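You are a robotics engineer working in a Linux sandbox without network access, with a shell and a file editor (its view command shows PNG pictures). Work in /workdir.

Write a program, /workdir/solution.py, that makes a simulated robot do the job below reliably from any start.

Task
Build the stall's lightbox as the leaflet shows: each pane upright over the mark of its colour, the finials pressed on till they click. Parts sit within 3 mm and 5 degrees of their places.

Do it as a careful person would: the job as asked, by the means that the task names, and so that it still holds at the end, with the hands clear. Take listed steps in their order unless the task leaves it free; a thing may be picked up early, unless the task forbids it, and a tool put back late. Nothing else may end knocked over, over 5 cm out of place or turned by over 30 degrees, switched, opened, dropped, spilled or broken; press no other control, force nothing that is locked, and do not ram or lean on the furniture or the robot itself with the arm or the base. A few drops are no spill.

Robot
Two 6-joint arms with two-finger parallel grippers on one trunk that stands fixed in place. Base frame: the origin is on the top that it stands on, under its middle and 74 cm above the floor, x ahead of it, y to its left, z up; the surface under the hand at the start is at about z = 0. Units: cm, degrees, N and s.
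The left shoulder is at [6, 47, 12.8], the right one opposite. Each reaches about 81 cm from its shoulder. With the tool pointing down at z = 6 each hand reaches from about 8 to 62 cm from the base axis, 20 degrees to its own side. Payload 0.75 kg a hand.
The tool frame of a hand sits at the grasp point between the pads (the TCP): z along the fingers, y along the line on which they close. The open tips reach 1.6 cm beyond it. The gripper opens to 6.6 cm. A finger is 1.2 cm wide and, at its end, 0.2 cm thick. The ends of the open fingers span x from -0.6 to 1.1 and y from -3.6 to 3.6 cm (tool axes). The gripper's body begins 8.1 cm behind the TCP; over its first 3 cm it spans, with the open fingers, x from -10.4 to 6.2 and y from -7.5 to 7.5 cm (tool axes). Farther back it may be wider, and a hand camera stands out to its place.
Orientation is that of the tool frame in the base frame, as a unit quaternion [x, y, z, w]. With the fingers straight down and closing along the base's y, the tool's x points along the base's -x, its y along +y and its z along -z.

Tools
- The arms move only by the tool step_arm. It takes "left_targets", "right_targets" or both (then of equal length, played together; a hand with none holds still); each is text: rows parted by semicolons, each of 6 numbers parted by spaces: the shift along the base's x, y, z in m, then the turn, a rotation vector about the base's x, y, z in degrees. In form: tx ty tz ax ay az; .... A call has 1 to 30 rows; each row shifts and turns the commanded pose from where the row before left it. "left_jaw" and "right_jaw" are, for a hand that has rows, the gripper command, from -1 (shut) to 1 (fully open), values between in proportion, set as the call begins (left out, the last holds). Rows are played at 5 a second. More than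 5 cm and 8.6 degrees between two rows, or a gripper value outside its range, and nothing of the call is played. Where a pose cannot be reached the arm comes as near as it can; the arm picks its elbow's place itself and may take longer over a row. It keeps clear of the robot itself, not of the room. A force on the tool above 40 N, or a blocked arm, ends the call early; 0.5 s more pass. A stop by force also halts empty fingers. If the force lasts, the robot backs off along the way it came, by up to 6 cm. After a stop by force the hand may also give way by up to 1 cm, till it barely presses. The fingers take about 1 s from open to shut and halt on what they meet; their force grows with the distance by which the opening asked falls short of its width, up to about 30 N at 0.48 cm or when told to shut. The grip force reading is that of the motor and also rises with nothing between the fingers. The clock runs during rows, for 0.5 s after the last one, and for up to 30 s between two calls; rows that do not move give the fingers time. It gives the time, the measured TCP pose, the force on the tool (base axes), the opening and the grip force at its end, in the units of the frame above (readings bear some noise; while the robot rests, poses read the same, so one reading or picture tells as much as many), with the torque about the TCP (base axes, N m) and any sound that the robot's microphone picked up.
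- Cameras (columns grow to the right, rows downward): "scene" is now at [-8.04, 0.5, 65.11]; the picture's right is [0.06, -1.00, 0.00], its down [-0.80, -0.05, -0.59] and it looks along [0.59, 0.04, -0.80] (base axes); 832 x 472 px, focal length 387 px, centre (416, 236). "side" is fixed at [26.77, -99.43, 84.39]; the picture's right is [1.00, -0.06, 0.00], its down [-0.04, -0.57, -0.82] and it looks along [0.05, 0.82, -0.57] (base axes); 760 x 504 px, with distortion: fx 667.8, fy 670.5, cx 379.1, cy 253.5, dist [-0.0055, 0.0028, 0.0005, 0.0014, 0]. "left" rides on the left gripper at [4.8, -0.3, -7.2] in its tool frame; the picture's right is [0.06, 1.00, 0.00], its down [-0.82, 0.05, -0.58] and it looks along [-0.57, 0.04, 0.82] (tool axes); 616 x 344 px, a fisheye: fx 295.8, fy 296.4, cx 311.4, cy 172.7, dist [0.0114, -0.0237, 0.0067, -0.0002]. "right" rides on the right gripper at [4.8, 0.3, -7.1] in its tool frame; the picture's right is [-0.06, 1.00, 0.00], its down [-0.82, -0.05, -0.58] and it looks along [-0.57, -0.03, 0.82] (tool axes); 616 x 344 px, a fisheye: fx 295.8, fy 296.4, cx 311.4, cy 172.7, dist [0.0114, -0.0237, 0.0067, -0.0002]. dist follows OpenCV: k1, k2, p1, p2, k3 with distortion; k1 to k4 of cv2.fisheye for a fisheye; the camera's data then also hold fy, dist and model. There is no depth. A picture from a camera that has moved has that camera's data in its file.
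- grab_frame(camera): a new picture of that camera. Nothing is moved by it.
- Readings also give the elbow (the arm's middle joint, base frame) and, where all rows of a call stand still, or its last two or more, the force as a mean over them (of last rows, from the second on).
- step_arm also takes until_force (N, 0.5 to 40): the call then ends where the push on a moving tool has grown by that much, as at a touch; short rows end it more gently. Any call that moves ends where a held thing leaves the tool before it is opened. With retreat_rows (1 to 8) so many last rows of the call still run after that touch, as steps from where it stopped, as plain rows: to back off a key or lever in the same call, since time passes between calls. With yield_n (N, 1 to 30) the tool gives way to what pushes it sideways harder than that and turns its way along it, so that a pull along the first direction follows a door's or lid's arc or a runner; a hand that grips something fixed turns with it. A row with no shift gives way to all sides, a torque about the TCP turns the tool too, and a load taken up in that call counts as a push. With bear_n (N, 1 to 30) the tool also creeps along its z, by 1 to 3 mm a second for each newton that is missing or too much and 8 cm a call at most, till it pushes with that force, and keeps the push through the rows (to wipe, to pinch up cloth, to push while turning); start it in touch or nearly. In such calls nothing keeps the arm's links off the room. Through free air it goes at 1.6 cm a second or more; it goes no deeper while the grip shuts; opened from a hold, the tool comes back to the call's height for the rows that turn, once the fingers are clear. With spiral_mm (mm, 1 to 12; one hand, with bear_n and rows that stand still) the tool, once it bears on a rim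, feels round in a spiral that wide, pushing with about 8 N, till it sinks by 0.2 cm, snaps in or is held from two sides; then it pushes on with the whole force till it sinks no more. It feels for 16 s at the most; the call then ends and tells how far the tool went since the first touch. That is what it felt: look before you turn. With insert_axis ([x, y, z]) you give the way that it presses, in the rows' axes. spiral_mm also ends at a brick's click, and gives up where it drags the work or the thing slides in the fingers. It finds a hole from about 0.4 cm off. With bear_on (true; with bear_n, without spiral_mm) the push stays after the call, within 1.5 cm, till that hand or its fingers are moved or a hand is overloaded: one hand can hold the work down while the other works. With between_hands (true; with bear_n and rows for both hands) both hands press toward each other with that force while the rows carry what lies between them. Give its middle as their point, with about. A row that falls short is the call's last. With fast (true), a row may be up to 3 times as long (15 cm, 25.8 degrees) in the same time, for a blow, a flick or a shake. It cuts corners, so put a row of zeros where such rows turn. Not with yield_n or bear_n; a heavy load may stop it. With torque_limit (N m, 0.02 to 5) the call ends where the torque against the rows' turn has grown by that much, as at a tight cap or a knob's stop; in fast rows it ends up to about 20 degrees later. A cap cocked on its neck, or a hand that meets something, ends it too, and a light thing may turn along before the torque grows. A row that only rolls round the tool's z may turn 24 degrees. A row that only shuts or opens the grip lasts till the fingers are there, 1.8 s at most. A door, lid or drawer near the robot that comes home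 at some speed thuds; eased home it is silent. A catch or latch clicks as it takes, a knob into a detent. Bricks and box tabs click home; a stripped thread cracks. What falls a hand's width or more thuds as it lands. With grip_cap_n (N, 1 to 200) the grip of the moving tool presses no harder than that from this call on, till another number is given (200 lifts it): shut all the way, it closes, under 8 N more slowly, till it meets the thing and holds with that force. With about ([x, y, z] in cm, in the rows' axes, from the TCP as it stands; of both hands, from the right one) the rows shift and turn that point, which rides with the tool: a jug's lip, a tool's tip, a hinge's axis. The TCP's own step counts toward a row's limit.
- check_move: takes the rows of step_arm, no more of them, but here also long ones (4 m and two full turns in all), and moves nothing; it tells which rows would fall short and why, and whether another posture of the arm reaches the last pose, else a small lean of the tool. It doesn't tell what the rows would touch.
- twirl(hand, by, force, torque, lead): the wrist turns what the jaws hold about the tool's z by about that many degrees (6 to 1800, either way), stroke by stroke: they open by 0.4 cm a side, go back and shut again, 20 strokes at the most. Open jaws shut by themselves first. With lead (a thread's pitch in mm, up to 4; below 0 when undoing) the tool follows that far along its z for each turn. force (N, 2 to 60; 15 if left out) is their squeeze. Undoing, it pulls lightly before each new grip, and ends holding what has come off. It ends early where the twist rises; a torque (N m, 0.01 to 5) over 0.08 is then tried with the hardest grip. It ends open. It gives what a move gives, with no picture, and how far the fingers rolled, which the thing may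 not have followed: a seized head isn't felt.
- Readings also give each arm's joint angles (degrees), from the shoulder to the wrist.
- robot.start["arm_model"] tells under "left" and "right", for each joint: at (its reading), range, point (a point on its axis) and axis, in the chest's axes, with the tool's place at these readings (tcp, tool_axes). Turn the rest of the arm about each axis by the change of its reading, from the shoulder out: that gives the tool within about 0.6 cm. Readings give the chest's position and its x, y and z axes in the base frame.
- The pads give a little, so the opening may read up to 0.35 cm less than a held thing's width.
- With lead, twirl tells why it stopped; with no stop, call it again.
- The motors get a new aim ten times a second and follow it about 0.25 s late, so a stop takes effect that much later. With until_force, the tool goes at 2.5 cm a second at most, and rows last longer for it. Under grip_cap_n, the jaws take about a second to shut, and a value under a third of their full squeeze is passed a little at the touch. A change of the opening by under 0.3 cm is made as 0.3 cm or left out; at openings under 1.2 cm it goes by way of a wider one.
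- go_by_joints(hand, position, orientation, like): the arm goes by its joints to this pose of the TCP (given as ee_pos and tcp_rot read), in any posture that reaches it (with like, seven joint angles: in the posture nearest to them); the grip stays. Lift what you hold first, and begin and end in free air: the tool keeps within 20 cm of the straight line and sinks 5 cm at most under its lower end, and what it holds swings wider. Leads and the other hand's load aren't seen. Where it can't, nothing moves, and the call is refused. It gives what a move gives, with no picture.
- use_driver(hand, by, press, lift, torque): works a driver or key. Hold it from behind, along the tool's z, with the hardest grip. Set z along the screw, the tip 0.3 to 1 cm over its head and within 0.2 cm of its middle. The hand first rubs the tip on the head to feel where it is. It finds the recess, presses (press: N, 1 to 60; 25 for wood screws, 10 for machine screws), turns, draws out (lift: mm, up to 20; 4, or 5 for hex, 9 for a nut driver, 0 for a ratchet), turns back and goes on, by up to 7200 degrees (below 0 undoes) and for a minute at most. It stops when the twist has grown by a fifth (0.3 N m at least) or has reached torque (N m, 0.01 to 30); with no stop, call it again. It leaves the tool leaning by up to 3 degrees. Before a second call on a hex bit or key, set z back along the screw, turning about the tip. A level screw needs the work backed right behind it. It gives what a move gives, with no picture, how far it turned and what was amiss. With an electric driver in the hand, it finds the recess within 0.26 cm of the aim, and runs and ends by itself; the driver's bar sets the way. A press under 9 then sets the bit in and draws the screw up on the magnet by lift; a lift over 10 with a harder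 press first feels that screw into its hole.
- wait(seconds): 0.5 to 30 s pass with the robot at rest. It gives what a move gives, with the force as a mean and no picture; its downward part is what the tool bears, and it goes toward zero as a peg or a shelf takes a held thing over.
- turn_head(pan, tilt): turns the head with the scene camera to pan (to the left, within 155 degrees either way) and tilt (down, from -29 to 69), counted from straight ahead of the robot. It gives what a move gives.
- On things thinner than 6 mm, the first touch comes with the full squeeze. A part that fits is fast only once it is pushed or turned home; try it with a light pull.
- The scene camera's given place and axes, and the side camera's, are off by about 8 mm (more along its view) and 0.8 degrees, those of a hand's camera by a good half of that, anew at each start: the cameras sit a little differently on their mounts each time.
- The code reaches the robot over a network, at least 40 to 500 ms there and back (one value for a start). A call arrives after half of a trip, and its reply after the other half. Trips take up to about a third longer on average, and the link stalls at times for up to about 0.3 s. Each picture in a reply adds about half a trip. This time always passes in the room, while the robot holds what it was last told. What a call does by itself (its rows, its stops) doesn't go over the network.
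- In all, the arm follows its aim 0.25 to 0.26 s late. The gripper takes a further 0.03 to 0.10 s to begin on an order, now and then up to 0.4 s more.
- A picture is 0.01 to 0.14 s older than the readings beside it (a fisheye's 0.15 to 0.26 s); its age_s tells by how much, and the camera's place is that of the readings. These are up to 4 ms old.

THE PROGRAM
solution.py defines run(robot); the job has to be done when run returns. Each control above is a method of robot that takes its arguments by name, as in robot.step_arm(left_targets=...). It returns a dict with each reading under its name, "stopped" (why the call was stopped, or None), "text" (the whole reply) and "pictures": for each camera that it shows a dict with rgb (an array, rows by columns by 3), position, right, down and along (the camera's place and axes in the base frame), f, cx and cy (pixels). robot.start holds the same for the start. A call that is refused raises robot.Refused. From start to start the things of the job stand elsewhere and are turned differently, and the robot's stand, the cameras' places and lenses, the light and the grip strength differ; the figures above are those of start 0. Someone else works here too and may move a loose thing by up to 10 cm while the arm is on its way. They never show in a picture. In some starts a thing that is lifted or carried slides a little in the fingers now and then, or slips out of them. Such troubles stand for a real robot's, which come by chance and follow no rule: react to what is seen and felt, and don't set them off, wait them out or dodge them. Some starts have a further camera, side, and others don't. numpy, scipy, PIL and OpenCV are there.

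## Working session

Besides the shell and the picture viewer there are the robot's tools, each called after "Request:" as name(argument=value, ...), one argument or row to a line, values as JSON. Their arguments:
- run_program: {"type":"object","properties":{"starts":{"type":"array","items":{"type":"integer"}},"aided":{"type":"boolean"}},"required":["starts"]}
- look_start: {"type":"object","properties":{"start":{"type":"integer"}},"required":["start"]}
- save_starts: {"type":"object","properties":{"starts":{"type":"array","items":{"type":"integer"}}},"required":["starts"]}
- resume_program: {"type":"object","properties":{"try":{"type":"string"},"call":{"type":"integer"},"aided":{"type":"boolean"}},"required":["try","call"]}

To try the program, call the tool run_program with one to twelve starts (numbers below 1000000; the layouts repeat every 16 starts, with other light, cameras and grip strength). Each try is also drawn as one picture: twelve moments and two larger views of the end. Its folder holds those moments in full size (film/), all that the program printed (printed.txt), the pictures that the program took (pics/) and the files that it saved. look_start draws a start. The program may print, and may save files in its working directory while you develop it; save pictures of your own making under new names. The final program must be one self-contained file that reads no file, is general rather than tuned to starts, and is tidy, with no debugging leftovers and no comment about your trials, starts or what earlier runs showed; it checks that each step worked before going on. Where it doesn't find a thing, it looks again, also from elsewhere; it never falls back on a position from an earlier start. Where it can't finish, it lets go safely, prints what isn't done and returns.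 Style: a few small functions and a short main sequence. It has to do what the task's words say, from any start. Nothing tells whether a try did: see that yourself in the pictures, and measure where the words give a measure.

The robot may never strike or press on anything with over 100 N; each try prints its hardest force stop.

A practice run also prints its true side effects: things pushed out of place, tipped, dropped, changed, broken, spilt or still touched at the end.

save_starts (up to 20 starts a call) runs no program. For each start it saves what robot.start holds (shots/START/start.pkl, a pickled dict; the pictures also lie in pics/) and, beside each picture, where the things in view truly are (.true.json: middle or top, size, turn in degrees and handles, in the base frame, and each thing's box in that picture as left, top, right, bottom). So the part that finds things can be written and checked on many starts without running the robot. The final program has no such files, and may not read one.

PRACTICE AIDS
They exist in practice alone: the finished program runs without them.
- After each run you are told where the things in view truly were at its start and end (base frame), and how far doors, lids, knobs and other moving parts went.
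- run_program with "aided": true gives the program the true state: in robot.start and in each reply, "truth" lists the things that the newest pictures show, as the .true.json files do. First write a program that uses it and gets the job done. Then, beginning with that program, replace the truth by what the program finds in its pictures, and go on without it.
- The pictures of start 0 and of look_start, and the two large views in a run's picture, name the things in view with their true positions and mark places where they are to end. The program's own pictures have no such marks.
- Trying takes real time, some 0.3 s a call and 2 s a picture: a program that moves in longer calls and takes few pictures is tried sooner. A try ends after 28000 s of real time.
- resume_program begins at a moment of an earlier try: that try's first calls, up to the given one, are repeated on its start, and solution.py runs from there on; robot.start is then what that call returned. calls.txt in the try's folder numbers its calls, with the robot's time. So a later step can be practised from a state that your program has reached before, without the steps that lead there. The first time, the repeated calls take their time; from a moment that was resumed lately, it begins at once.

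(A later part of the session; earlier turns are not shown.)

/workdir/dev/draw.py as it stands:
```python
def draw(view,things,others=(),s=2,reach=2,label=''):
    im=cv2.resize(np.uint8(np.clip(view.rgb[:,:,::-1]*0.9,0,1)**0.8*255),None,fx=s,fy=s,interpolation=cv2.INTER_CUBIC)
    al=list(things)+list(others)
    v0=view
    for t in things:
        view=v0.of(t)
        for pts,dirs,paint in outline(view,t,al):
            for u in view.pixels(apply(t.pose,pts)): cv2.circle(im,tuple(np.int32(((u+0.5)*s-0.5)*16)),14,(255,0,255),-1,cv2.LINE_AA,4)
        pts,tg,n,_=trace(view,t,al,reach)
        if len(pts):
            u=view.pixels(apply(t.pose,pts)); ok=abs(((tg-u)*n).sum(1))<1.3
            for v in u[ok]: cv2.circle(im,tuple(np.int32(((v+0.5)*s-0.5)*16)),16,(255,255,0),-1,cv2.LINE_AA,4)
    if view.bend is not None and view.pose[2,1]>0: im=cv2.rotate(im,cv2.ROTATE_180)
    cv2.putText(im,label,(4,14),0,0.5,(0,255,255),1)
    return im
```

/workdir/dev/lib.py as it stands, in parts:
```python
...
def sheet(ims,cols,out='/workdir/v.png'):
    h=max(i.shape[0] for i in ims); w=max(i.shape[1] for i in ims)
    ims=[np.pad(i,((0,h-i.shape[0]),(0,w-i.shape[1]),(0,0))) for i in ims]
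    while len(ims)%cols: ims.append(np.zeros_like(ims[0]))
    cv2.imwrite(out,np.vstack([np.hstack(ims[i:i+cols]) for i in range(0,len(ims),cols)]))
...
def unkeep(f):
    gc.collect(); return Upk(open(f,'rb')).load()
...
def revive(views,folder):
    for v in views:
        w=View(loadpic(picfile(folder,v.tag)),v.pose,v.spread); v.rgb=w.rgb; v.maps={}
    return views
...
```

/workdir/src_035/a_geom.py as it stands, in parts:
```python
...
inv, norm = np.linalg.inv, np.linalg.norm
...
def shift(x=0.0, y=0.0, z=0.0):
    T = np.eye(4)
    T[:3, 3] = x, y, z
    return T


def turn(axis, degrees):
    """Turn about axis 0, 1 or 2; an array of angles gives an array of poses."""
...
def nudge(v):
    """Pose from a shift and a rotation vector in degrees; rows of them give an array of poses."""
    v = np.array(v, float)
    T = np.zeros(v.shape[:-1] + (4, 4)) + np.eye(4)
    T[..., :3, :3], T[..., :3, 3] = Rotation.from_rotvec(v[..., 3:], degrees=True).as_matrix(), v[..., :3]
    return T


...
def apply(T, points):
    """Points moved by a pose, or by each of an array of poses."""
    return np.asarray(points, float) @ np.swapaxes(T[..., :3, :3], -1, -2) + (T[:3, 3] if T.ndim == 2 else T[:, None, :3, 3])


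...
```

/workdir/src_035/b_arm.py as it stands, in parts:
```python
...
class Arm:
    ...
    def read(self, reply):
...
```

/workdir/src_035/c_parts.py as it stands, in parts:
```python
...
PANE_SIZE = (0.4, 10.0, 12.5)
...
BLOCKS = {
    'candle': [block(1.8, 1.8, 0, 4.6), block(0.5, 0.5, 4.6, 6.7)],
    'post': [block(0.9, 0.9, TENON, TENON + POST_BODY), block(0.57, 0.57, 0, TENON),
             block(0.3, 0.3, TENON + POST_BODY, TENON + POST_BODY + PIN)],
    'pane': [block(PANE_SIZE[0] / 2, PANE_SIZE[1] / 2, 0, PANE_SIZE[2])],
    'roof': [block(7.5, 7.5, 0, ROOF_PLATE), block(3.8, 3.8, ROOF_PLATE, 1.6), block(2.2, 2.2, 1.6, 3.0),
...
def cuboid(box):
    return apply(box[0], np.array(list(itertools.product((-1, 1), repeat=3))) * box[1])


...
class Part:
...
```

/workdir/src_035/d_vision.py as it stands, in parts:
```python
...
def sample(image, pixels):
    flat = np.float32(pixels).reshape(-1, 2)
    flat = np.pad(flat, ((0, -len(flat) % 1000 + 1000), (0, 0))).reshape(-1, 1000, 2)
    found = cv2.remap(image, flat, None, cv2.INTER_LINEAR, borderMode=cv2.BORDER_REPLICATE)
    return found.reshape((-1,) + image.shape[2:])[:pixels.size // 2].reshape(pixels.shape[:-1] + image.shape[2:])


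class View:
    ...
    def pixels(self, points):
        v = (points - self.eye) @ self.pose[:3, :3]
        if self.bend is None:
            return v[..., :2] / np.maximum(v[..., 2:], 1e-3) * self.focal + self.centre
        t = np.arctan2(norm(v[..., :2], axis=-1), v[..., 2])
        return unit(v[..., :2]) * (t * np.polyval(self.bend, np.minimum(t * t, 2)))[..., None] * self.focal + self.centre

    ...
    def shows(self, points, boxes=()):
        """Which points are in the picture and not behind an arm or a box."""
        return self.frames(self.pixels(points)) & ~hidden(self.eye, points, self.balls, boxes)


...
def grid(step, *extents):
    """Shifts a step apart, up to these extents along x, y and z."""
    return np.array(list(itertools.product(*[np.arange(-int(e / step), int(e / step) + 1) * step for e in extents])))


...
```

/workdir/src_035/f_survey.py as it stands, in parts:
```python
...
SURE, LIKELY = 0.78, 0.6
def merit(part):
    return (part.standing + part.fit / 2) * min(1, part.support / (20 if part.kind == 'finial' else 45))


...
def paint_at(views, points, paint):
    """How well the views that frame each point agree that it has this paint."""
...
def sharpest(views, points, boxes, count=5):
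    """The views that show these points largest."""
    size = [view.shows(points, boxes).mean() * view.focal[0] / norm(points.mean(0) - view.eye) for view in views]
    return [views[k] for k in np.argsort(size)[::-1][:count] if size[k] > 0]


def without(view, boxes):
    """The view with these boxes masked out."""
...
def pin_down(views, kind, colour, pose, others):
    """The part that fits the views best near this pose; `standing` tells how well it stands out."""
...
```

Request:
run_program(
  starts=[0,3,4,5,25,28],
  aided=true,
)

```text
start 0: the program ran to its end; ended at 244 s after 101 calls; force stops 0; side effects: sl pane orange was dropped, not set down; sl pane green was dropped, not set down; sl pane yellow was dropped, not set down; picture: runs/039_start0/film.png
truly, at the start (base frame, cm): green lightbox pane middle [46.5, -30.5, 7.1], turned -90.0 degrees; orange lightbox pane middle [35.0, -30.5, 7.1], turned -90.0 degrees; yellow lightbox pane middle [35.0, -17.0, 7.1], turned -90.0 degrees; pink lightbox pane middle [46.5, -17.0, 7.1], turned -90.0 degrees; grooved post middle [45.3, 35.0, 9.0], turned -180.0 degrees; grooved post middle [45.3, 29.0, 9.0], turned 90.0 degrees; grooved post middle [45.3, 23.0, 9.0], turned -180.0 degrees; grooved post middle [45.3, 17.0, 9.0], turned 90.0 degrees; battery candle middle [24.9, -13.4, 4.2], turned -102.0 degrees; lightbox roof middle [32.4, 33.0, 3.5], turned 78.0 degrees; brass finial middle [30.4, -8.9, 1.6], turned 132.0 degrees; brass finial middle [22.4, 9.6, 1.6], turned 58.0 degrees; brass finial middle [28.8, -21.8, 1.6], turned 16.0 degrees; brass finial middle [30.0, -27.1, 1.6], turned -136.0 degrees; lightbox plinth middle [36.8, 2.0, 2.8], turned -90.0 degrees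; lightbox board middle [36.8, 2.0, 1.5], turned -90.0 degrees
truly, at the end (base frame, cm): green lightbox pane middle [57.5, -15.5, 6.5], turned -68.0 degrees; orange lightbox pane middle [41.0, -12.5, 4.4], turned -90.0 degrees; yellow lightbox pane middle [41.2, -15.2, 2.2], turned 179.0 degrees; pink lightbox pane middle [46.6, -17.0, 7.0], turned -90.0 degrees; grooved post middle [45.3, 35.0, 9.0], turned -180.0 degrees; grooved post middle [45.3, 29.0, 9.0], turned 90.0 degrees; grooved post middle [45.3, 23.0, 9.0], turned -180.0 degrees; grooved post middle [45.3, 17.0, 9.0], turned 90.0 degrees; battery candle middle [24.9, -13.4, 4.2], turned -102.0 degrees; lightbox roof middle [32.4, 33.0, 3.5], turned 78.0 degrees; brass finial middle [30.4, -8.9, 1.6], turned 132.0 degrees; brass finial middle [22.4, 9.6, 1.6], turned 58.0 degrees; brass finial middle [28.8, -21.8, 1.6], turned 16.0 degrees; brass finial middle [30.0, -27.1, 1.6], turned -136.0 degrees; lightbox plinth middle [36.8, 2.0, 2.8], turned -90.0 degrees; lightbox board middle [36.8, 2.0, 1.5], turned -90.0 degrees
 [1] #28 seize yellow pane true [ -1.8 -19.    7.1] yaw -90 tilt 2 | est-true [0.18 0.02 0.01] yaw -0.3 tilt 0.7 fit 0.85/153 moved [-0.02 -0.06  0.01 -0.21  0.63  0.1 ]
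DROP yellow pane from [  3.25 -11.78  17.28] -> [  3.2 -17.2   5.8] yaw 178 tilt 90 [0.8, 10.8]
 [2] #43 seize green pane true [  9.7 -32.5   7.1] yaw -90 tilt 2 | est-true [ 0.05  0.08 -0.08] yaw -0.2 tilt 1.6 fit 0.84/174 moved [-0.27  0.03 -0.08 -0.19  1.57 -0.7 ]
   #51 t=126  ['heard: thud']
DROP green pane from [ 16.38 -23.21  39.98] -> [ 20.7 -17.5   6.5] yaw -68 tilt 50 [-0.2, 13.2]
 [3] #59 seize orange pane true [ -1.8 -32.5   7.1] yaw -90 tilt 2 | est-true [ 0.62 -0.06 -0.05] yaw 0.1 tilt 2.7 fit 0.90/170 moved [ 0.69 -0.15  0.02 -0.45 -2.64  1.27]
DROP orange pane from [  2.36 -15.65  19.71] -> [  4.2 -14.5   4.4] yaw -90 tilt 58 [0.9, 7.9]

start 3: the program ran to its end; ended at 222 s after 102 calls; force stops 0; side effects: sl pane green was dropped, not set down; sl pane orange was dropped, not set down; sl pane pink was dropped, not set down; picture: runs/039_start3/film.png
truly, at the start (base frame, cm): green lightbox pane middle [46.5, -30.5, 7.1], turned -90.0 degrees; orange lightbox pane middle [35.0, -30.5, 7.1], turned -90.0 degrees; yellow lightbox pane middle [35.0, -17.0, 7.1], turned -90.0 degrees; pink lightbox pane middle [46.5, -17.0, 7.1], turned -90.0 degrees; grooved post middle [45.3, 35.0, 9.0], turned -180.0 degrees; grooved post middle [45.3, 29.0, 9.0], turned 90.0 degrees; grooved post middle [45.3, 23.0, 9.0], turned -180.0 degrees; grooved post middle [45.3, 17.0, 9.0], turned 90.0 degrees; battery candle middle [18.8, 21.1, 3.4], turned 165.0 degrees; lightbox roof middle [30.8, 31.0, 3.5], turned -90.0 degrees; brass finial middle [26.4, 6.4, 1.6], turned -106.0 degrees; brass finial middle [26.4, -0.3, 1.6], turned -149.0 degrees; brass finial middle [29.6, -33.4, 1.6], turned -76.0 degrees; brass finial middle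 [25.2, -26.2, 1.6], turned -170.0 degrees; lightbox plinth middle [36.8, 2.0, 2.8], turned -90.0 degrees; lightbox board middle [36.8, 2.0, 1.5], turned -90.0 degrees
truly, at the end (base frame, cm): green lightbox pane middle [40.1, -15.2, 4.4], turned -90.0 degrees; orange lightbox pane middle [40.0, -12.1, 2.2], turned 179.0 degrees; yellow lightbox pane middle [34.5, -17.0, 7.1], turned -90.0 degrees; pink lightbox pane middle [11.2, -23.3, 0.2], turned 10.0 degrees; grooved post middle [45.3, 35.0, 9.0], turned -180.0 degrees; grooved post middle [45.3, 29.0, 9.0], turned 90.0 degrees; grooved post middle [45.3, 23.0, 9.0], turned -180.0 degrees; grooved post middle [45.3, 17.0, 9.0], turned 90.0 degrees; battery candle middle [18.8, 21.1, 3.4], turned 165.0 degrees; lightbox roof middle [30.8, 31.0, 3.5], turned -90.0 degrees; brass finial middle [26.4, 6.4, 1.6], turned -106.0 degrees; brass finial middle [26.4, -0.3, 1.6], turned -149.0 degrees; brass finial middle [29.6, -33.4, 1.6], turned -76.0 degrees; brass finial middle [25.2, -26.2, 1.6], turned -170.0 degrees; lightbox plinth middle [36.8, 2.0, 2.8], turned -90.0 degrees; lightbox board middle [36.8, 2.0, 1.5], turned -90.0 degrees
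 [1] #26 seize orange pane true [ -1.8 -32.5   7.1] yaw -90 tilt 2 | est-true [ 0.13  0.09 -0.02] yaw 0.0 tilt 1.0 fit 0.94/206 moved [-0.21  0.06  0.   -0.05  0.97  0.01]
   #35 t=82  ['heard: thud']
DROP orange pane from [  5.99 -14.39  36.14] -> [  8.9 -14.1   5.8] yaw -3 tilt 90 [0.8, 10.8]
 [2] #42 seize pink pane true [  9.8 -19.    7. ] yaw -90 tilt 4 | est-true [0.64 0.07 0.07] yaw 0.0 tilt 1.6 fit 0.79/104 moved [ 0.41  0.02 -0.01 -0.27 -1.61 -0.88]
   #52 t=122  ['heard: thud, thud']
DROP pink pane from [-13.64 -11.93  22.29] -> [-25.6 -25.3   0.2] yaw 10 tilt 90 [0.0, 0.4]
 [3] #59 seize green pane true [  9.7 -32.5   7.1] yaw -90 tilt 2 | est-true [ 0.03 -0.07 -0.11] yaw 0.1 tilt 1.9 fit 0.89/185 moved [-0.35 -0.05 -0.09 -0.28  1.89 -0.67]
   #67 t=155  ['heard: thud']
DROP green pane from [  7.47 -16.6   18.27] -> [  3.3 -17.2   4.4] yaw -90 tilt 58 [0.8, 7.9]

start 4: the program ran to its end; ended at 209 s after 97 calls; force stops 0; side effects: sl pane green on the floor; sl pane pink was dropped, not set down; sl pane yellow was dropped, not set down; sl pane green was dropped, not set down; picture: runs/039_start4/film.png
truly, at the start (base frame, cm): green lightbox pane middle [46.5, -20.5, 7.1], turned -90.0 degrees; orange lightbox pane middle [35.0, -20.5, 7.1], turned -90.0 degrees; yellow lightbox pane middle [35.0, -7.0, 7.1], turned -90.0 degrees; pink lightbox pane middle [46.5, -7.0, 7.1], turned -90.0 degrees; grooved post middle [45.3, 45.0, 9.0], turned 180.0 degrees; grooved post middle [45.3, 39.0, 9.0], turned 90.0 degrees; grooved post middle [45.3, 33.0, 9.0], turned 180.0 degrees; grooved post middle [45.3, 27.0, 9.0], turned 90.0 degrees; battery candle middle [18.5, 10.6, 3.4], turned -64.0 degrees; lightbox roof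 middle [30.7, 38.8, 3.5], turned 91.0 degrees; brass finial middle [22.9, -0.8, 1.6], turned -179.0 degrees; brass finial middle [18.4, 19.8, 0.8], turned 42.0 degrees; brass finial middle [20.8, -14.7, 1.6], turned 175.0 degrees; brass finial middle [32.1, -24.4, 1.6], turned 172.0 degrees; lightbox plinth middle [36.8, 12.0, 2.8], turned -90.0 degrees; lightbox board middle [36.8, 12.0, 1.5], turned -90.0 degrees
truly, at the end (base frame, cm): green lightbox pane middle [80.4, -39.3, -73.8], turned 143.0 degrees; orange lightbox pane middle [35.0, -20.5, 7.1], turned -90.0 degrees; yellow lightbox pane middle [47.9, 8.7, 2.7], turned -88.0 degrees; pink lightbox pane middle [23.6, 11.9, 2.3], turned -105.0 degrees; grooved post middle [45.3, 45.0, 9.0], turned 180.0 degrees; grooved post middle [45.3, 39.0, 9.0], turned 90.0 degrees; grooved post middle [45.3, 33.0, 9.0], turned 180.0 degrees; grooved post middle [45.3, 27.0, 9.0], turned 90.0 degrees; battery candle middle [14.7, 9.5, 3.4], turned -21.0 degrees; lightbox roof middle [30.7, 38.8, 3.5], turned 91.0 degrees; brass finial middle [22.9, -0.8, 1.6], turned -179.0 degrees; brass finial middle [18.4, 19.8, 0.8], turned 42.0 degrees; brass finial middle [20.8, -14.7, 1.6], turned 175.0 degrees; brass finial middle [32.1, -24.4, 1.6], turned 172.0 degrees; lightbox plinth middle [36.8, 12.0, 2.8], turned -90.0 degrees; lightbox board middle [36.8, 12.0, 1.5], turned -90.0 degrees
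 [1] #26 seize yellow pane true [ -1.8 -19.    7.1] yaw -90 tilt 2 | est-true [-0.1   0.13 -0.16] yaw -0.4 tilt 1.9 fit 0.75/140 moved [-0.33  0.18 -0.12 -0.24  1.9   0.37]
   #34 t=72  ['heard: thud']
DROP yellow pane from [ 5.28 -4.55 22.89] -> [11.1 -3.3  2.7] yaw -88 tilt 109 [0.4, 5.1]
 [2] #41 seize green pane true [  9.7 -32.5   7.1] yaw -90 tilt 2 | est-true [ 0.16 -0.11 -0.19] yaw 0.6 tilt 1.7 fit 0.90/142 moved [-0.29 -0.22 -0.21 -0.2   1.67 -0.11]
   #49 t=106  ['heard: thud, thud, thud, thud']
DROP green pane from [ 24.78 -37.67  26.91] -> [ 43.6 -51.3 -73.8] yaw 143 tilt 90 [-74.0, -73.6]
 [3] #57 seize pink pane true [  9.7 -19.    7.1] yaw -90 tilt 2 | est-true [-0.11 -0.21 -0.29] yaw -0.5 tilt 1.9 fit 0.89/184 moved [-0.29 -0.15 -0.28 -0.51  1.88  0.26]
   #65 t=146  ['heard: thud']
DROP pink pane from [ 0.56  2.54 24.02] -> [-13.2  -0.1   2.3] yaw -105 tilt 106 [0.0, 4.6]

start 5: the program ran to its end; ended at 219 s after 99 calls; force stops 0; side effects: sl pane green on the floor; sl pane green was dropped, not set down; sl pane yellow was dropped, not set down; sl pane pink was dropped, not set down; picture: runs/039_start5/film.png
truly, at the start (base frame, cm): green lightbox pane middle [46.5, -25.5, 7.1], turned -90.0 degrees; orange lightbox pane middle [35.0, -25.5, 7.1], turned -90.0 degrees; yellow lightbox pane middle [35.0, -12.0, 7.1], turned -90.0 degrees; pink lightbox pane middle [46.5, -12.0, 7.1], turned -90.0 degrees; grooved post middle [45.3, 40.0, 9.0], turned -180.0 degrees; grooved post middle [45.3, 34.0, 9.0], turned 90.0 degrees; grooved post middle [45.3, 28.0, 9.0], turned -180.0 degrees; grooved post middle [45.3, 22.0, 9.0], turned 90.0 degrees; battery candle middle [23.7, 1.0, 4.2], turned -124.0 degrees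; lightbox roof middle [31.7, 33.0, 3.5], turned 32.0 degrees; brass finial middle [31.2, -6.7, 1.6], turned -105.0 degrees; brass finial middle [18.1, 0.6, 0.8], turned -13.0 degrees; brass finial middle [30.3, -23.8, 1.6], turned -52.0 degrees; brass finial middle [25.3, -20.6, 1.6], turned -149.0 degrees; lightbox plinth middle [36.8, 7.0, 2.8], turned -90.0 degrees; lightbox board middle [36.8, 7.0, 1.5], turned -90.0 degrees
truly, at the end (base frame, cm): green lightbox pane middle [81.3, -12.9, -73.8], turned 27.0 degrees; orange lightbox pane middle [35.0, -25.5, 7.1], turned -90.0 degrees; yellow lightbox pane middle [34.9, 23.7, 1.6], turned 102.0 degrees; pink lightbox pane middle [48.1, 16.2, 2.7], turned -89.0 degrees; grooved post middle [45.3, 40.0, 9.0], turned -180.0 degrees; grooved post middle [45.3, 34.0, 9.0], turned 90.0 degrees; grooved post middle [45.3, 28.0, 9.0], turned -180.0 degrees; grooved post middle [45.3, 22.5, 9.0], turned 90.0 degrees; battery candle middle [23.7, 1.0, 4.2], turned -124.0 degrees; lightbox roof middle [31.7, 33.0, 3.5], turned 32.0 degrees; brass finial middle [31.2, -6.7, 1.6], turned -105.0 degrees; brass finial middle [18.1, 0.6, 0.8], turned -13.0 degrees; brass finial middle [30.3, -23.8, 1.6], turned -52.0 degrees; brass finial middle [25.3, -20.6, 1.6], turned -149.0 degrees; lightbox plinth middle [36.8, 7.0, 2.8], turned -90.0 degrees; lightbox board middle [36.8, 7.0, 1.5], turned -90.0 degrees
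 [1] #27 seize yellow pane true [ -1.8 -19.    7.1] yaw -90 tilt 2 | est-true [ 0.06  0.01 -0.17] yaw -0.5 tilt 0.6 fit 0.82/159 moved [-0.12  0.17 -0.14 -0.46  0.46 -0.46]
   #35 t=68  ['heard: thud, thud']
DROP yellow pane from [ 5.3  -3.19 24.26] -> [-1.9 16.7  1.6] yaw 102 tilt 92 [0.8, 2.4]
 [2] #42 seize green pane true [  9.7 -32.5   7.1] yaw -90 tilt 2 | est-true [ 0.24 -0.19 -0.11] yaw -0.3 tilt 1.0 fit 0.97/171 moved [-0.15 -0.15 -0.13 -0.08  1.02 -0.02]
   #51 t=106  ['heard: thud, thud, thud']
DROP green pane from [ 13.11 -22.51  45.62] -> [ 44.5 -19.9 -73.8] yaw 27 tilt 90 [-74.0, -73.6]
 [3] #59 seize pink pane true [  9.4 -19.    7.1] yaw -90 tilt 1 | est-true [-0.07 -0.18 -0.05] yaw -0.9 tilt 1.0 fit 0.95/207 moved [ 0.18 -0.03 -0.06 -0.13 -1.02  0.48]
   #67 t=149  ['heard: thud']
DROP pink pane from [-1.72  4.99 32.02] -> [11.3  9.2  2.7] yaw -89 tilt 109 [0.4, 5.0]

start 25: the program ran to its end; ended at 148 s after 75 calls; force stops 0; side effects: none; picture: runs/039_start25/film.png
truly, at the start (base frame, cm): green lightbox pane middle [46.5, -35.5, 7.1], turned -90.0 degrees; orange lightbox pane middle [35.0, -35.5, 7.1], turned -90.0 degrees; yellow lightbox pane middle [35.0, -22.0, 7.1], turned -90.0 degrees; pink lightbox pane middle [46.5, -22.0, 7.1], turned -90.0 degrees; grooved post middle [45.3, 30.0, 9.0], turned -180.0 degrees; grooved post middle [45.3, 24.0, 9.0], turned 90.0 degrees; grooved post middle [45.3, 18.0, 9.0], turned -180.0 degrees; grooved post middle [45.3, 12.0, 9.0], turned 90.0 degrees; battery candle middle [18.9, -5.2, 3.7], turned -60.0 degrees; lightbox roof middle [32.7, 34.4, 3.5], turned -116.0 degrees; brass finial middle [28.5, -14.7, 1.6], turned -139.0 degrees; brass finial middle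 [19.2, -23.4, 0.8], turned -123.0 degrees; brass finial middle [29.8, -33.1, 1.6], turned -13.0 degrees; brass finial middle [22.9, -28.9, 1.6], turned 164.0 degrees; lightbox plinth middle [36.8, -3.0, 2.8], turned -90.0 degrees; lightbox board middle [36.8, -3.0, 1.5], turned -90.0 degrees
truly, at the end (base frame, cm): green lightbox pane middle [46.6, -35.5, 7.0], turned -90.0 degrees; orange lightbox pane middle [35.0, -35.5, 7.1], turned -90.0 degrees; yellow lightbox pane middle [40.9, -21.2, 2.4], turned -3.0 degrees; pink lightbox pane middle [41.6, -27.2, 2.4], turned 170.0 degrees; grooved post middle [45.3, 30.0, 9.0], turned -180.0 degrees; grooved post middle [45.3, 24.0, 9.0], turned 90.0 degrees; grooved post middle [45.3, 18.0, 9.0], turned -180.0 degrees; grooved post middle [45.3, 12.0, 9.0], turned 90.0 degrees; battery candle middle [18.9, -5.2, 3.7], turned -60.0 degrees; lightbox roof middle [32.7, 34.4, 3.5], turned -116.0 degrees; brass finial middle [28.5, -14.7, 1.6], turned -139.0 degrees; brass finial middle [19.2, -23.4, 0.8], turned -123.0 degrees; brass finial middle [29.8, -33.1, 1.6], turned -13.0 degrees; brass finial middle [22.9, -28.9, 1.6], turned 164.0 degrees; orange t-shirt middle [33.7, -55.8, 3.2], its own corners (two of the hem, then the upper outer ends) [[33.3, -47.9, 0.1], [34.1, -55.1, 0.1], [23.9, -60.7, 0.1], [41.4, -50.3, 0.1]], the middle of its top edge [31.4, -64.2, 0.5], 20% lying open; lightbox plinth middle [36.8, -3.0, 2.8], turned -90.0 degrees
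 [1] #26 seize pink pane true [  9.7 -19.    7.1] yaw -90 tilt 2 | est-true [ 0.22  0.07 -0.05] yaw -0.1 tilt 0.8 fit 0.95/178 moved [ 0.01 -0.19 -0.03 -0.01  0.81 -1.44]
   #34 t=69  ['heard: thud']
DROP pink pane from [  2.8  -14.33  30.85] -> [  6.9 -24.9   5.7] yaw -165 tilt 90 [0.8, 10.6]
 [2] #41 seize yellow pane true [ -1.8 -19.    7.1] yaw -90 tilt 2 | est-true [ 0.11  0.05 -0.07] yaw 0.6 tilt 0.9 fit 0.82/148 moved [-0.18  0.01 -0.04  0.19  0.9   1.38]
   #50 t=106  ['heard: thud']
a pose is out of the right arm's reach
Setback: a pose is out of the right arm's reach.

start 28: the program ran to its end; ended at 202 s after 100 calls; force stops 0; side effects: none; picture: runs/039_start28/film.png
truly, at the start (base frame, cm): green lightbox pane middle [46.5, -35.5, 7.1], turned -90.0 degrees; orange lightbox pane middle [35.0, -35.5, 7.1], turned -90.0 degrees; yellow lightbox pane middle [35.0, -22.0, 7.1], turned -90.0 degrees; pink lightbox pane middle [46.5, -22.0, 7.1], turned -90.0 degrees; grooved post middle [45.3, 30.0, 9.0], turned 180.0 degrees; grooved post middle [45.3, 24.0, 9.0], turned 90.0 degrees; grooved post middle [45.3, 18.0, 9.0], turned 180.0 degrees; grooved post middle [45.3, 12.0, 9.0], turned 90.0 degrees; battery candle middle [18.3, 14.4, 3.7], turned -96.0 degrees; lightbox roof middle [30.8, 26.0, 3.5], turned -90.0 degrees; brass finial middle [15.2, -14.2, 0.8], turned 154.0 degrees; brass finial middle [25.6, -7.2, 1.6], turned -52.0 degrees; brass finial middle [19.6, -28.9, 0.8], turned 40.0 degrees; brass finial middle [31.8, -30.2, 1.6], turned 64.0 degrees; lightbox plinth middle [36.8, -3.0, 2.8], turned -90.0 degrees; lightbox board middle [36.8, -3.0, 1.5], turned -90.0 degrees
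truly, at the end (base frame, cm): green lightbox pane middle [46.6, -35.5, 7.0], turned -90.0 degrees; orange lightbox pane middle [28.2, -28.0, 2.1], turned -178.0 degrees; yellow lightbox pane middle [28.6, -16.4, 2.6], turned -141.0 degrees; pink lightbox pane middle [55.9, -23.1, 4.3], turned -179.0 degrees; grooved post middle [45.3, 30.0, 9.0], turned -180.0 degrees; grooved post middle [45.3, 24.0, 9.0], turned 90.0 degrees; grooved post middle [45.3, 18.0, 9.0], turned -180.0 degrees; grooved post middle [45.3, 12.0, 9.0], turned 90.0 degrees; battery candle middle [18.3, 14.4, 3.7], turned -95.0 degrees; lightbox roof middle [30.8, 26.0, 3.5], turned -90.0 degrees; brass finial middle [15.2, -14.2, 0.8], turned 154.0 degrees; brass finial middle [25.6, -7.2, 1.6], turned -52.0 degrees; brass finial middle [19.6, -28.9, 0.8], turned 40.0 degrees; brass finial middle [31.8, -30.2, 1.6], turned 64.0 degrees; orange t-shirt middle [33.7, -55.8, 3.2], its own corners (two of the hem, then the upper outer ends) [[33.3, -47.9, 0.1], [34.1, -55.1, 0.1], [23.9, -60.7, 0.1], [41.4, -50.3, 0.1]], the middle of its top edge [31.4, -64.2, 0.5], 20% lying open; lightbox plinth middle [36.8, -3.0, 2.8], turned -90.0 degrees
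 [1] #26 seize pink pane true [  9.7 -19.    7.1] yaw -90 tilt 2 | est-true [ 0.15  0.01 -0.04] yaw -0.1 tilt 1.4 fit 0.92/123 moved [-0.26 -0.16 -0.02  0.26  1.39 -0.11]
   #34 t=68  ['heard: thud']
DROP pink pane from [13.97 -9.95 31.2 ] -> [ 19.1 -20.1   4.3] yaw -179 tilt 90 [0.0, 8.5]
 [2] #41 seize yellow pane true [ -1.8 -19.    7.1] yaw -90 tilt 2 | est-true [ 0.38 -0.17  0.01] yaw 0.5 tilt 0.9 fit 0.93/150 moved [ 0.2  -0.2   0.01 -0.17 -0.91  0.26]
   #49 t=98  ['heard: thud']
DROP yellow pane from [  0.22 -19.23  20.09] -> [ -7.5 -13.4   2.8] yaw -147 tilt 89 [0.8, 4.8]
 [3] #56 seize orange pane true [ -1.8 -32.5   7.1] yaw -90 tilt 2 | est-true [ 0.5  -0.14 -0.01] yaw -0.0 tilt 0.8 fit 0.93/169 moved [ 0.23 -0.02  0.01  0.17 -0.79 -0.67]
   #65 t=131  ['heard: thud, thud']
DROP orange pane from [  5.27 -29.85  33.14] -> [ -8.6 -25.    2.1] yaw -178 tilt 90 [0.8, 3.4]
```

```bash
cd /workdir && cat > dev/falls.py <<'E'
exec(open('/workdir/dev/lib.py').read())
def falls():
    for f in sorted(glob.glob('/workdir/runs/039*/k*fall*.pkl')):
        b,tr,C,(views,close,spots)=unkeep(f); d=os.path.dirname(f); revive(views,d)
        for c in close.values(): revive(c,d)
        yield d.split('_')[-1],b,views,close,spots
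E
cat > /tmp/t1.py <<'E'
exec(open('/workdir/dev/falls.py').read())
ims=[]
for name,b,views,close,spots in falls():
    for colour,vs in close.items():
        ims.append(draw(vs[0],[],s=0.65,label=name+' '+colour)); print(name,colour,spots[colour][1])
sheet(ims,3)
E
python3 /tmp/t1.py
```

```text
start0 yellow [  4.4 -17.2   2.2] yaw 179 tilt 90 [0.8, 3.6]
start0 green [ 20.7 -17.5   6.5] yaw -68 tilt 50 [-0.2, 13.2]
start0 orange [  4.2 -14.5   4.4] yaw -90 tilt 58 [0.9, 7.9]
start25 pink [  4.8 -24.2   2.4] yaw 170 tilt 91 [0.8, 3.9]
start28 pink [ 19.1 -20.1   4.3] yaw -179 tilt 90 [0.0, 8.5]
start28 yellow [ -8.2 -13.4   2.6] yaw -141 tilt 90 [0.8, 4.4]
start28 orange [ -8.6 -25.    2.1] yaw -178 tilt 90 [0.8, 3.4]
start3 orange [  3.2 -14.1   2.2] yaw 179 tilt 90 [0.8, 3.6]
start3 pink [-25.6 -25.3   0.2] yaw 10 tilt 90 [0.0, 0.4]
start3 green [  3.3 -17.2   4.4] yaw -90 tilt 58 [0.8, 7.9]
start4 yellow [11.1 -3.3  2.7] yaw -88 tilt 109 [0.4, 5.1]Traceback (most recent call last):
  File "/tmp/t1.py", line 5, in <module>
    ims.append(draw(vs[0],[],s=0.65,label=name+' '+colour)); print(name,colour,spots[colour][1])
                    ~~^^^
IndexError: list index out of range
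```

View /workdir/v.png

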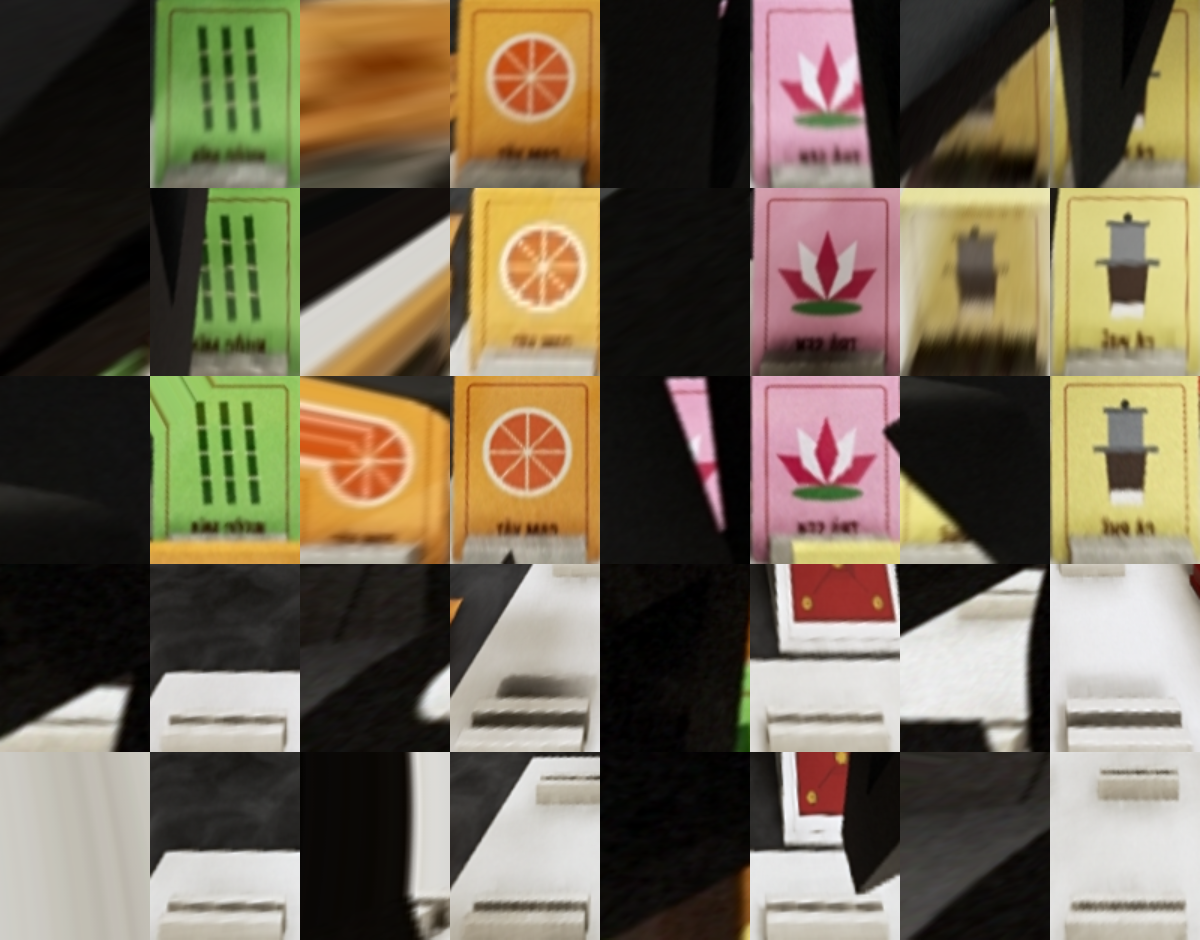

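```bash
cd /workdir && sed -i 's/for colour,vs in close.items():/for colour,vs in [(c,v) for c,v in close.items() if v]:/' /tmp/t1.py && python3 /tmp/t1.py | tail -5
```

```text
start3 green [  3.3 -17.2   4.4] yaw -90 tilt 58 [0.8, 7.9]
start4 yellow [11.1 -3.3  2.7] yaw -88 tilt 109 [0.4, 5.1]
start4 pink [-13.2  -0.1   2.3] yaw -105 tilt 106 [0.0, 4.6]
start5 yellow [-1.9 16.7  1.6] yaw 102 tilt 92 [0.8, 2.4]
start5 pink [11.3  9.2  2.7] yaw -89 tilt 109 [0.4, 5.0]
```

View /workdir/v.png

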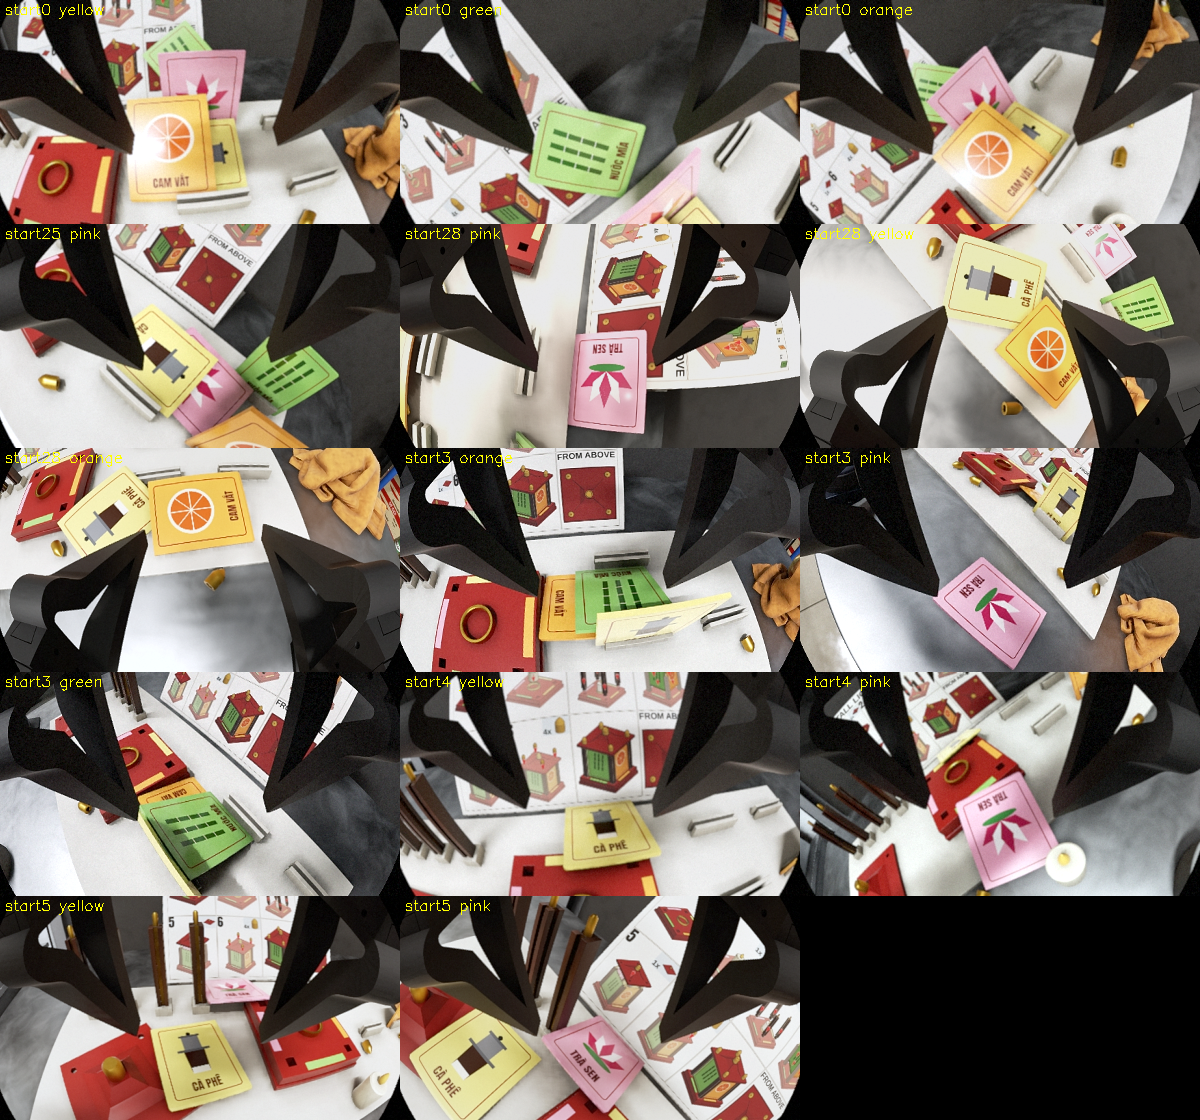

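```bash
cd /workdir && cat > /tmp/fin.py <<'E'
PANE_MIDDLE = BLOCKS['pane'][0][0]
def rim(inset):
    y, z = np.array(PANE_SIZE[1:]) / 2 - inset
    return np.array([(0, a * y, b * z) for a in np.linspace(-1, 1, 4) for b in np.linspace(-1, 1, 4) if max(abs(a), abs(b)) == 1])

def fallen(views, colour, others):
    """Where the paint suggests a pane that lies or leans in any way."""
    views, random = [without(view, [box for other in others for box in other.boxes()]) for view in views], np.random.default_rng(0)
    cells = grid(1, 32, 52, 3) + [-11, 0, 3.5]
    paint = paint_at(views, cells, colour)
    for _ in range(3):
        spot = cells[KDTree(cells).query_ball_point(cells, 0).argmax()] if 0 else None
        best = cells[np.argsort(-paint)[:300]]
        spot = np.median(best[norm(best - best[(cdist(best, best) < 8).sum(1).argmax()], axis=1) < 12], axis=0)
        paint[norm(cells - spot, axis=1) < 9] = 0
        near = sharpest(views, spot + grid(5, 5, 5, 0), [], 6)
        poses = shift(*spot) @ nudge(np.c_[random.normal(0, 2, (6000, 3)), Rotation.random(6000, random).as_rotvec(degrees=True)])
        for size in 0.72 ** np.arange(9):
            poses[:, 2, 3] -= np.minimum(apply(poses, rim(0))[..., 2].min(1), 0)
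            inside, outside = (paint_at(near, apply(poses, rim(inset)), colour).mean(1) for inset in (0.35 + size, -0.35 - size))
            poses = poses[np.argsort(outside - inside)[:int(4 + 100 * size)]]
            poses = np.vstack([poses, random.choice(poses, 2000) @ nudge(random.normal(size=(2000, 6)) * size * [1, 1, 1, 10, 10, 10])])
        yield poses[0] @ inv(PANE_MIDDLE)

def caption(views, pane, others):
    """How much darker the strip of a pane's caption is than the plain one over it."""
    strips = [apply(pane.pose, grid(0.2, 0, 2, 0.3) + z * Z) for z in (2.1, 3.2)]
    boxes = [box for other in others for box in other.boxes()]
    darker = 0
    for view in sharpest(views, np.vstack(strips), boxes, 3):
        low, high = (sample(view.rgb, view.pixels(points)).mean() for points in strips)
        darker += np.log(high / low) * view.shows(np.vstack(strips), boxes).all()
    return darker
E
cat > /tmp/t2.py <<'E'
exec(open('/workdir/dev/falls.py').read()); exec(open('/tmp/fin.py').read())
ims=[]
for name,b,views,close,spots in falls():
    for colour,vs in [(c,v) for c,v in close.items() if v]:
        others=b.others(None); t0=time.time(); V=views+vs[:1]; out=[]
        for pose in fallen(V,colour,others):
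            p=pin_down(V,'pane',colour,pose,others); out.append(p); 
            print('    ',apply(pose,6.25*Z),p.middle,'%.2f'%merit(p))
            if merit(p)>SURE: break
        p=max(out,key=merit); q=Part('pane',p.pose@shift(z=12.5)@turn(0,180),colour); z=cuboid(p.boxes()[0])[:,2]
        print(name,colour,spots[colour][1],'| est',p.middle,'z %.1f %.1f merit %.2f fit %.2f cap %.2f %.2f t %.1f'%(z.min(),z.max(),merit(p),p.fit,caption(V,p,others),caption(V,q,others),time.time()-t0))
        if caption(V,q,others)>caption(V,p,others): p=q
        im=draw(vs[1],[p],others,s=1); u=vs[1].pixels(apply(p.pose,[[0,0,2.1]]))[0]
        if vs[1].pose[2,1]>0: u=np.array([615,343])-u
        cv2.circle(im,tuple(np.int32(u)),6,(255,0,0),2); ims.append(cv2.resize(im,None,fx=0.65,fy=0.65))
sheet(ims,3)
E
python3 /tmp/t2.py
```

```text
     [  3.72 -17.11   1.66] [  3.77 -16.93   1.52] 0.36
     [  0.09 -15.45   5.8 ] [  0.26 -15.23   5.65] 0.10
     [ -0.93 -47.55   1.4 ] [ -1.07 -47.54   1.7 ] 0.32
start0 yellow [  4.4 -17.2   2.2] yaw 179 tilt 90 [0.8, 3.6] | est [  3.77 -16.93   1.52] z -0.3 3.3 merit 0.36 fit 0.27 cap -0.10 -0.07 t 1.5
     [ 20.58 -17.35   6.5 ] [ 20.82 -17.32   6.48] 0.98
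start0 green [ 20.7 -17.5   6.5] yaw -68 tilt 50 [-0.2, 13.2] | est [ 20.82 -17.32   6.48] z -0.2 13.2 merit 0.98 fit 0.86 cap 0.13 0.46 t 0.6
     [ -5.11 -47.47   7.41] [ -5.54 -47.72   7.59] 0.24
     [  4.7  -14.7    3.91] [  4.49 -14.58   4.03] 0.48
     [16.17 -9.67  4.45] [ 16.66 -10.07   4.48] 0.10
start0 orange [  4.2 -14.5   4.4] yaw -90 tilt 58 [0.9, 7.9] | est [  4.49 -14.58   4.03] z 0.1 8.0 merit 0.48 fit 0.38 cap 0.80 -0.57 t 1.4
     [  4.69 -23.73   2.88] [  4.89 -23.86   2.79] 0.65
     [ 21.03 -13.37   5.44] [ 22.13 -13.2    5.08] 0.48
     [16.53  2.5   3.44] [17.07  2.23  3.4 ] 0.13
start25 pink [  4.8 -24.2   2.4] yaw 170 tilt 91 [0.8, 3.9] | est [  4.89 -23.86   2.79] z 1.5 4.1 merit 0.65 fit 0.55 cap 0.30 0.08 t 1.5
     [ 18.98 -19.76   4.46] [ 19.37 -19.85   4.32] 0.94
start28 pink [ 19.1 -20.1   4.3] yaw -179 tilt 90 [0.0, 8.5] | est [ 19.37 -19.85   4.32] z 0.0 8.6 merit 0.94 fit 0.92 cap 0.33 -0.08 t 0.5
     [ -8.06 -13.35   2.7 ] [ -8.08 -13.3    2.66] 0.92
start28 yellow [ -8.2 -13.4   2.6] yaw -141 tilt 90 [0.8, 4.4] | est [ -8.08 -13.3    2.66] z 0.8 4.6 merit 0.92 fit 0.78 cap 0.84 0.03 t 0.6
     [ -6.24 -48.46   4.75] [ -6.42 -48.6    4.82] 0.40
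     [ -8.28 -24.76   1.97] [ -8.35 -24.77   2.01] 1.08
start28 orange [ -8.6 -25.    2.1] yaw -178 tilt 90 [0.8, 3.4] | est [ -8.35 -24.77   2.01] z 0.6 3.4 merit 1.08 fit 0.85 cap 1.21 -0.38 t 1.1
     [ -6.26 -48.59   4.68] [ -6.31 -48.71   4.77] 0.29
     [  3.17 -12.94   3.51] [  3.33 -13.24   3.6 ] 0.32
     [ -5.5  -47.97   6.44] [ -5.22 -48.26   6.44] 0.25
start3 orange [  3.2 -14.1   2.2] yaw 179 tilt 90 [0.8, 3.6] | est [  3.33 -13.24   3.6 ] z 0.1 7.1 merit 0.32 fit 0.33 cap -0.04 0.04 t 1.3
     [-25.4  -25.14   0.33] [-25.39 -25.24   0.44] 1.24
start3 pink [-25.6 -25.3   0.2] yaw 10 tilt 90 [0.0, 0.4] | est [-25.39 -25.24   0.44] z 0.2 0.7 merit 1.24 fit 1.00 cap -0.01 0.86 t 0.5
     [  4.14 -16.96   3.89] [  3.37 -17.     3.9 ] 0.70
     [ 20.44 -25.88   4.84] [ 21.6  -25.56   3.61] 0.34
     [ 17.21 -32.8    6.97] [ 17.23 -32.23   6.93] 0.20
start3 green [  3.3 -17.2   4.4] yaw -90 tilt 58 [0.8, 7.9] | est [  3.37 -17.     3.9 ] z 0.2 7.6 merit 0.70 fit 0.56 cap 0.52 0.88 t 1.3
     [13.85 -3.21  2.04] [11.49 -3.34  1.9 ] 1.03
start4 yellow [11.1 -3.3  2.7] yaw -88 tilt 109 [0.4, 5.1] | est [11.49 -3.34  1.9 ] z -0.5 4.3 merit 1.03 fit 0.97 cap -0.30 0.00 t 0.6
     [-13.27  -1.15   4.45] [-13.73  -1.     4.12] 0.22
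     [ 19.92 -13.2    6.39] [ 20.08 -13.12   6.43] 0.33
     [20.08  3.92  2.68] [20.44  3.75  2.69] 0.09
start4 pink [-13.2  -0.1   2.3] yaw -105 tilt 106 [0.0, 4.6] | est [ 20.08 -13.12   6.43] z 0.9 11.9 merit 0.33 fit 0.36 cap 0.31 -0.99 t 1.5
     [-1.64 16.44  1.57] [-1.69 16.5   1.55] 1.25
start5 yellow [-1.9 16.7  1.6] yaw 102 tilt 92 [0.8, 2.4] | est [-1.69 16.5   1.55] z 0.7 2.4 merit 1.25 fit 1.00 cap 0.03 0.88 t 0.6
     [11.38  9.    2.4 ] [11.45  9.12  2.42] 0.98
start5 pink [11.3  9.2  2.7] yaw -89 tilt 109 [0.4, 5.0] | est [11.45  9.12  2.42] z 0.1 4.8 merit 0.98 fit 0.90 cap 0.05 0.25 t 0.6
```

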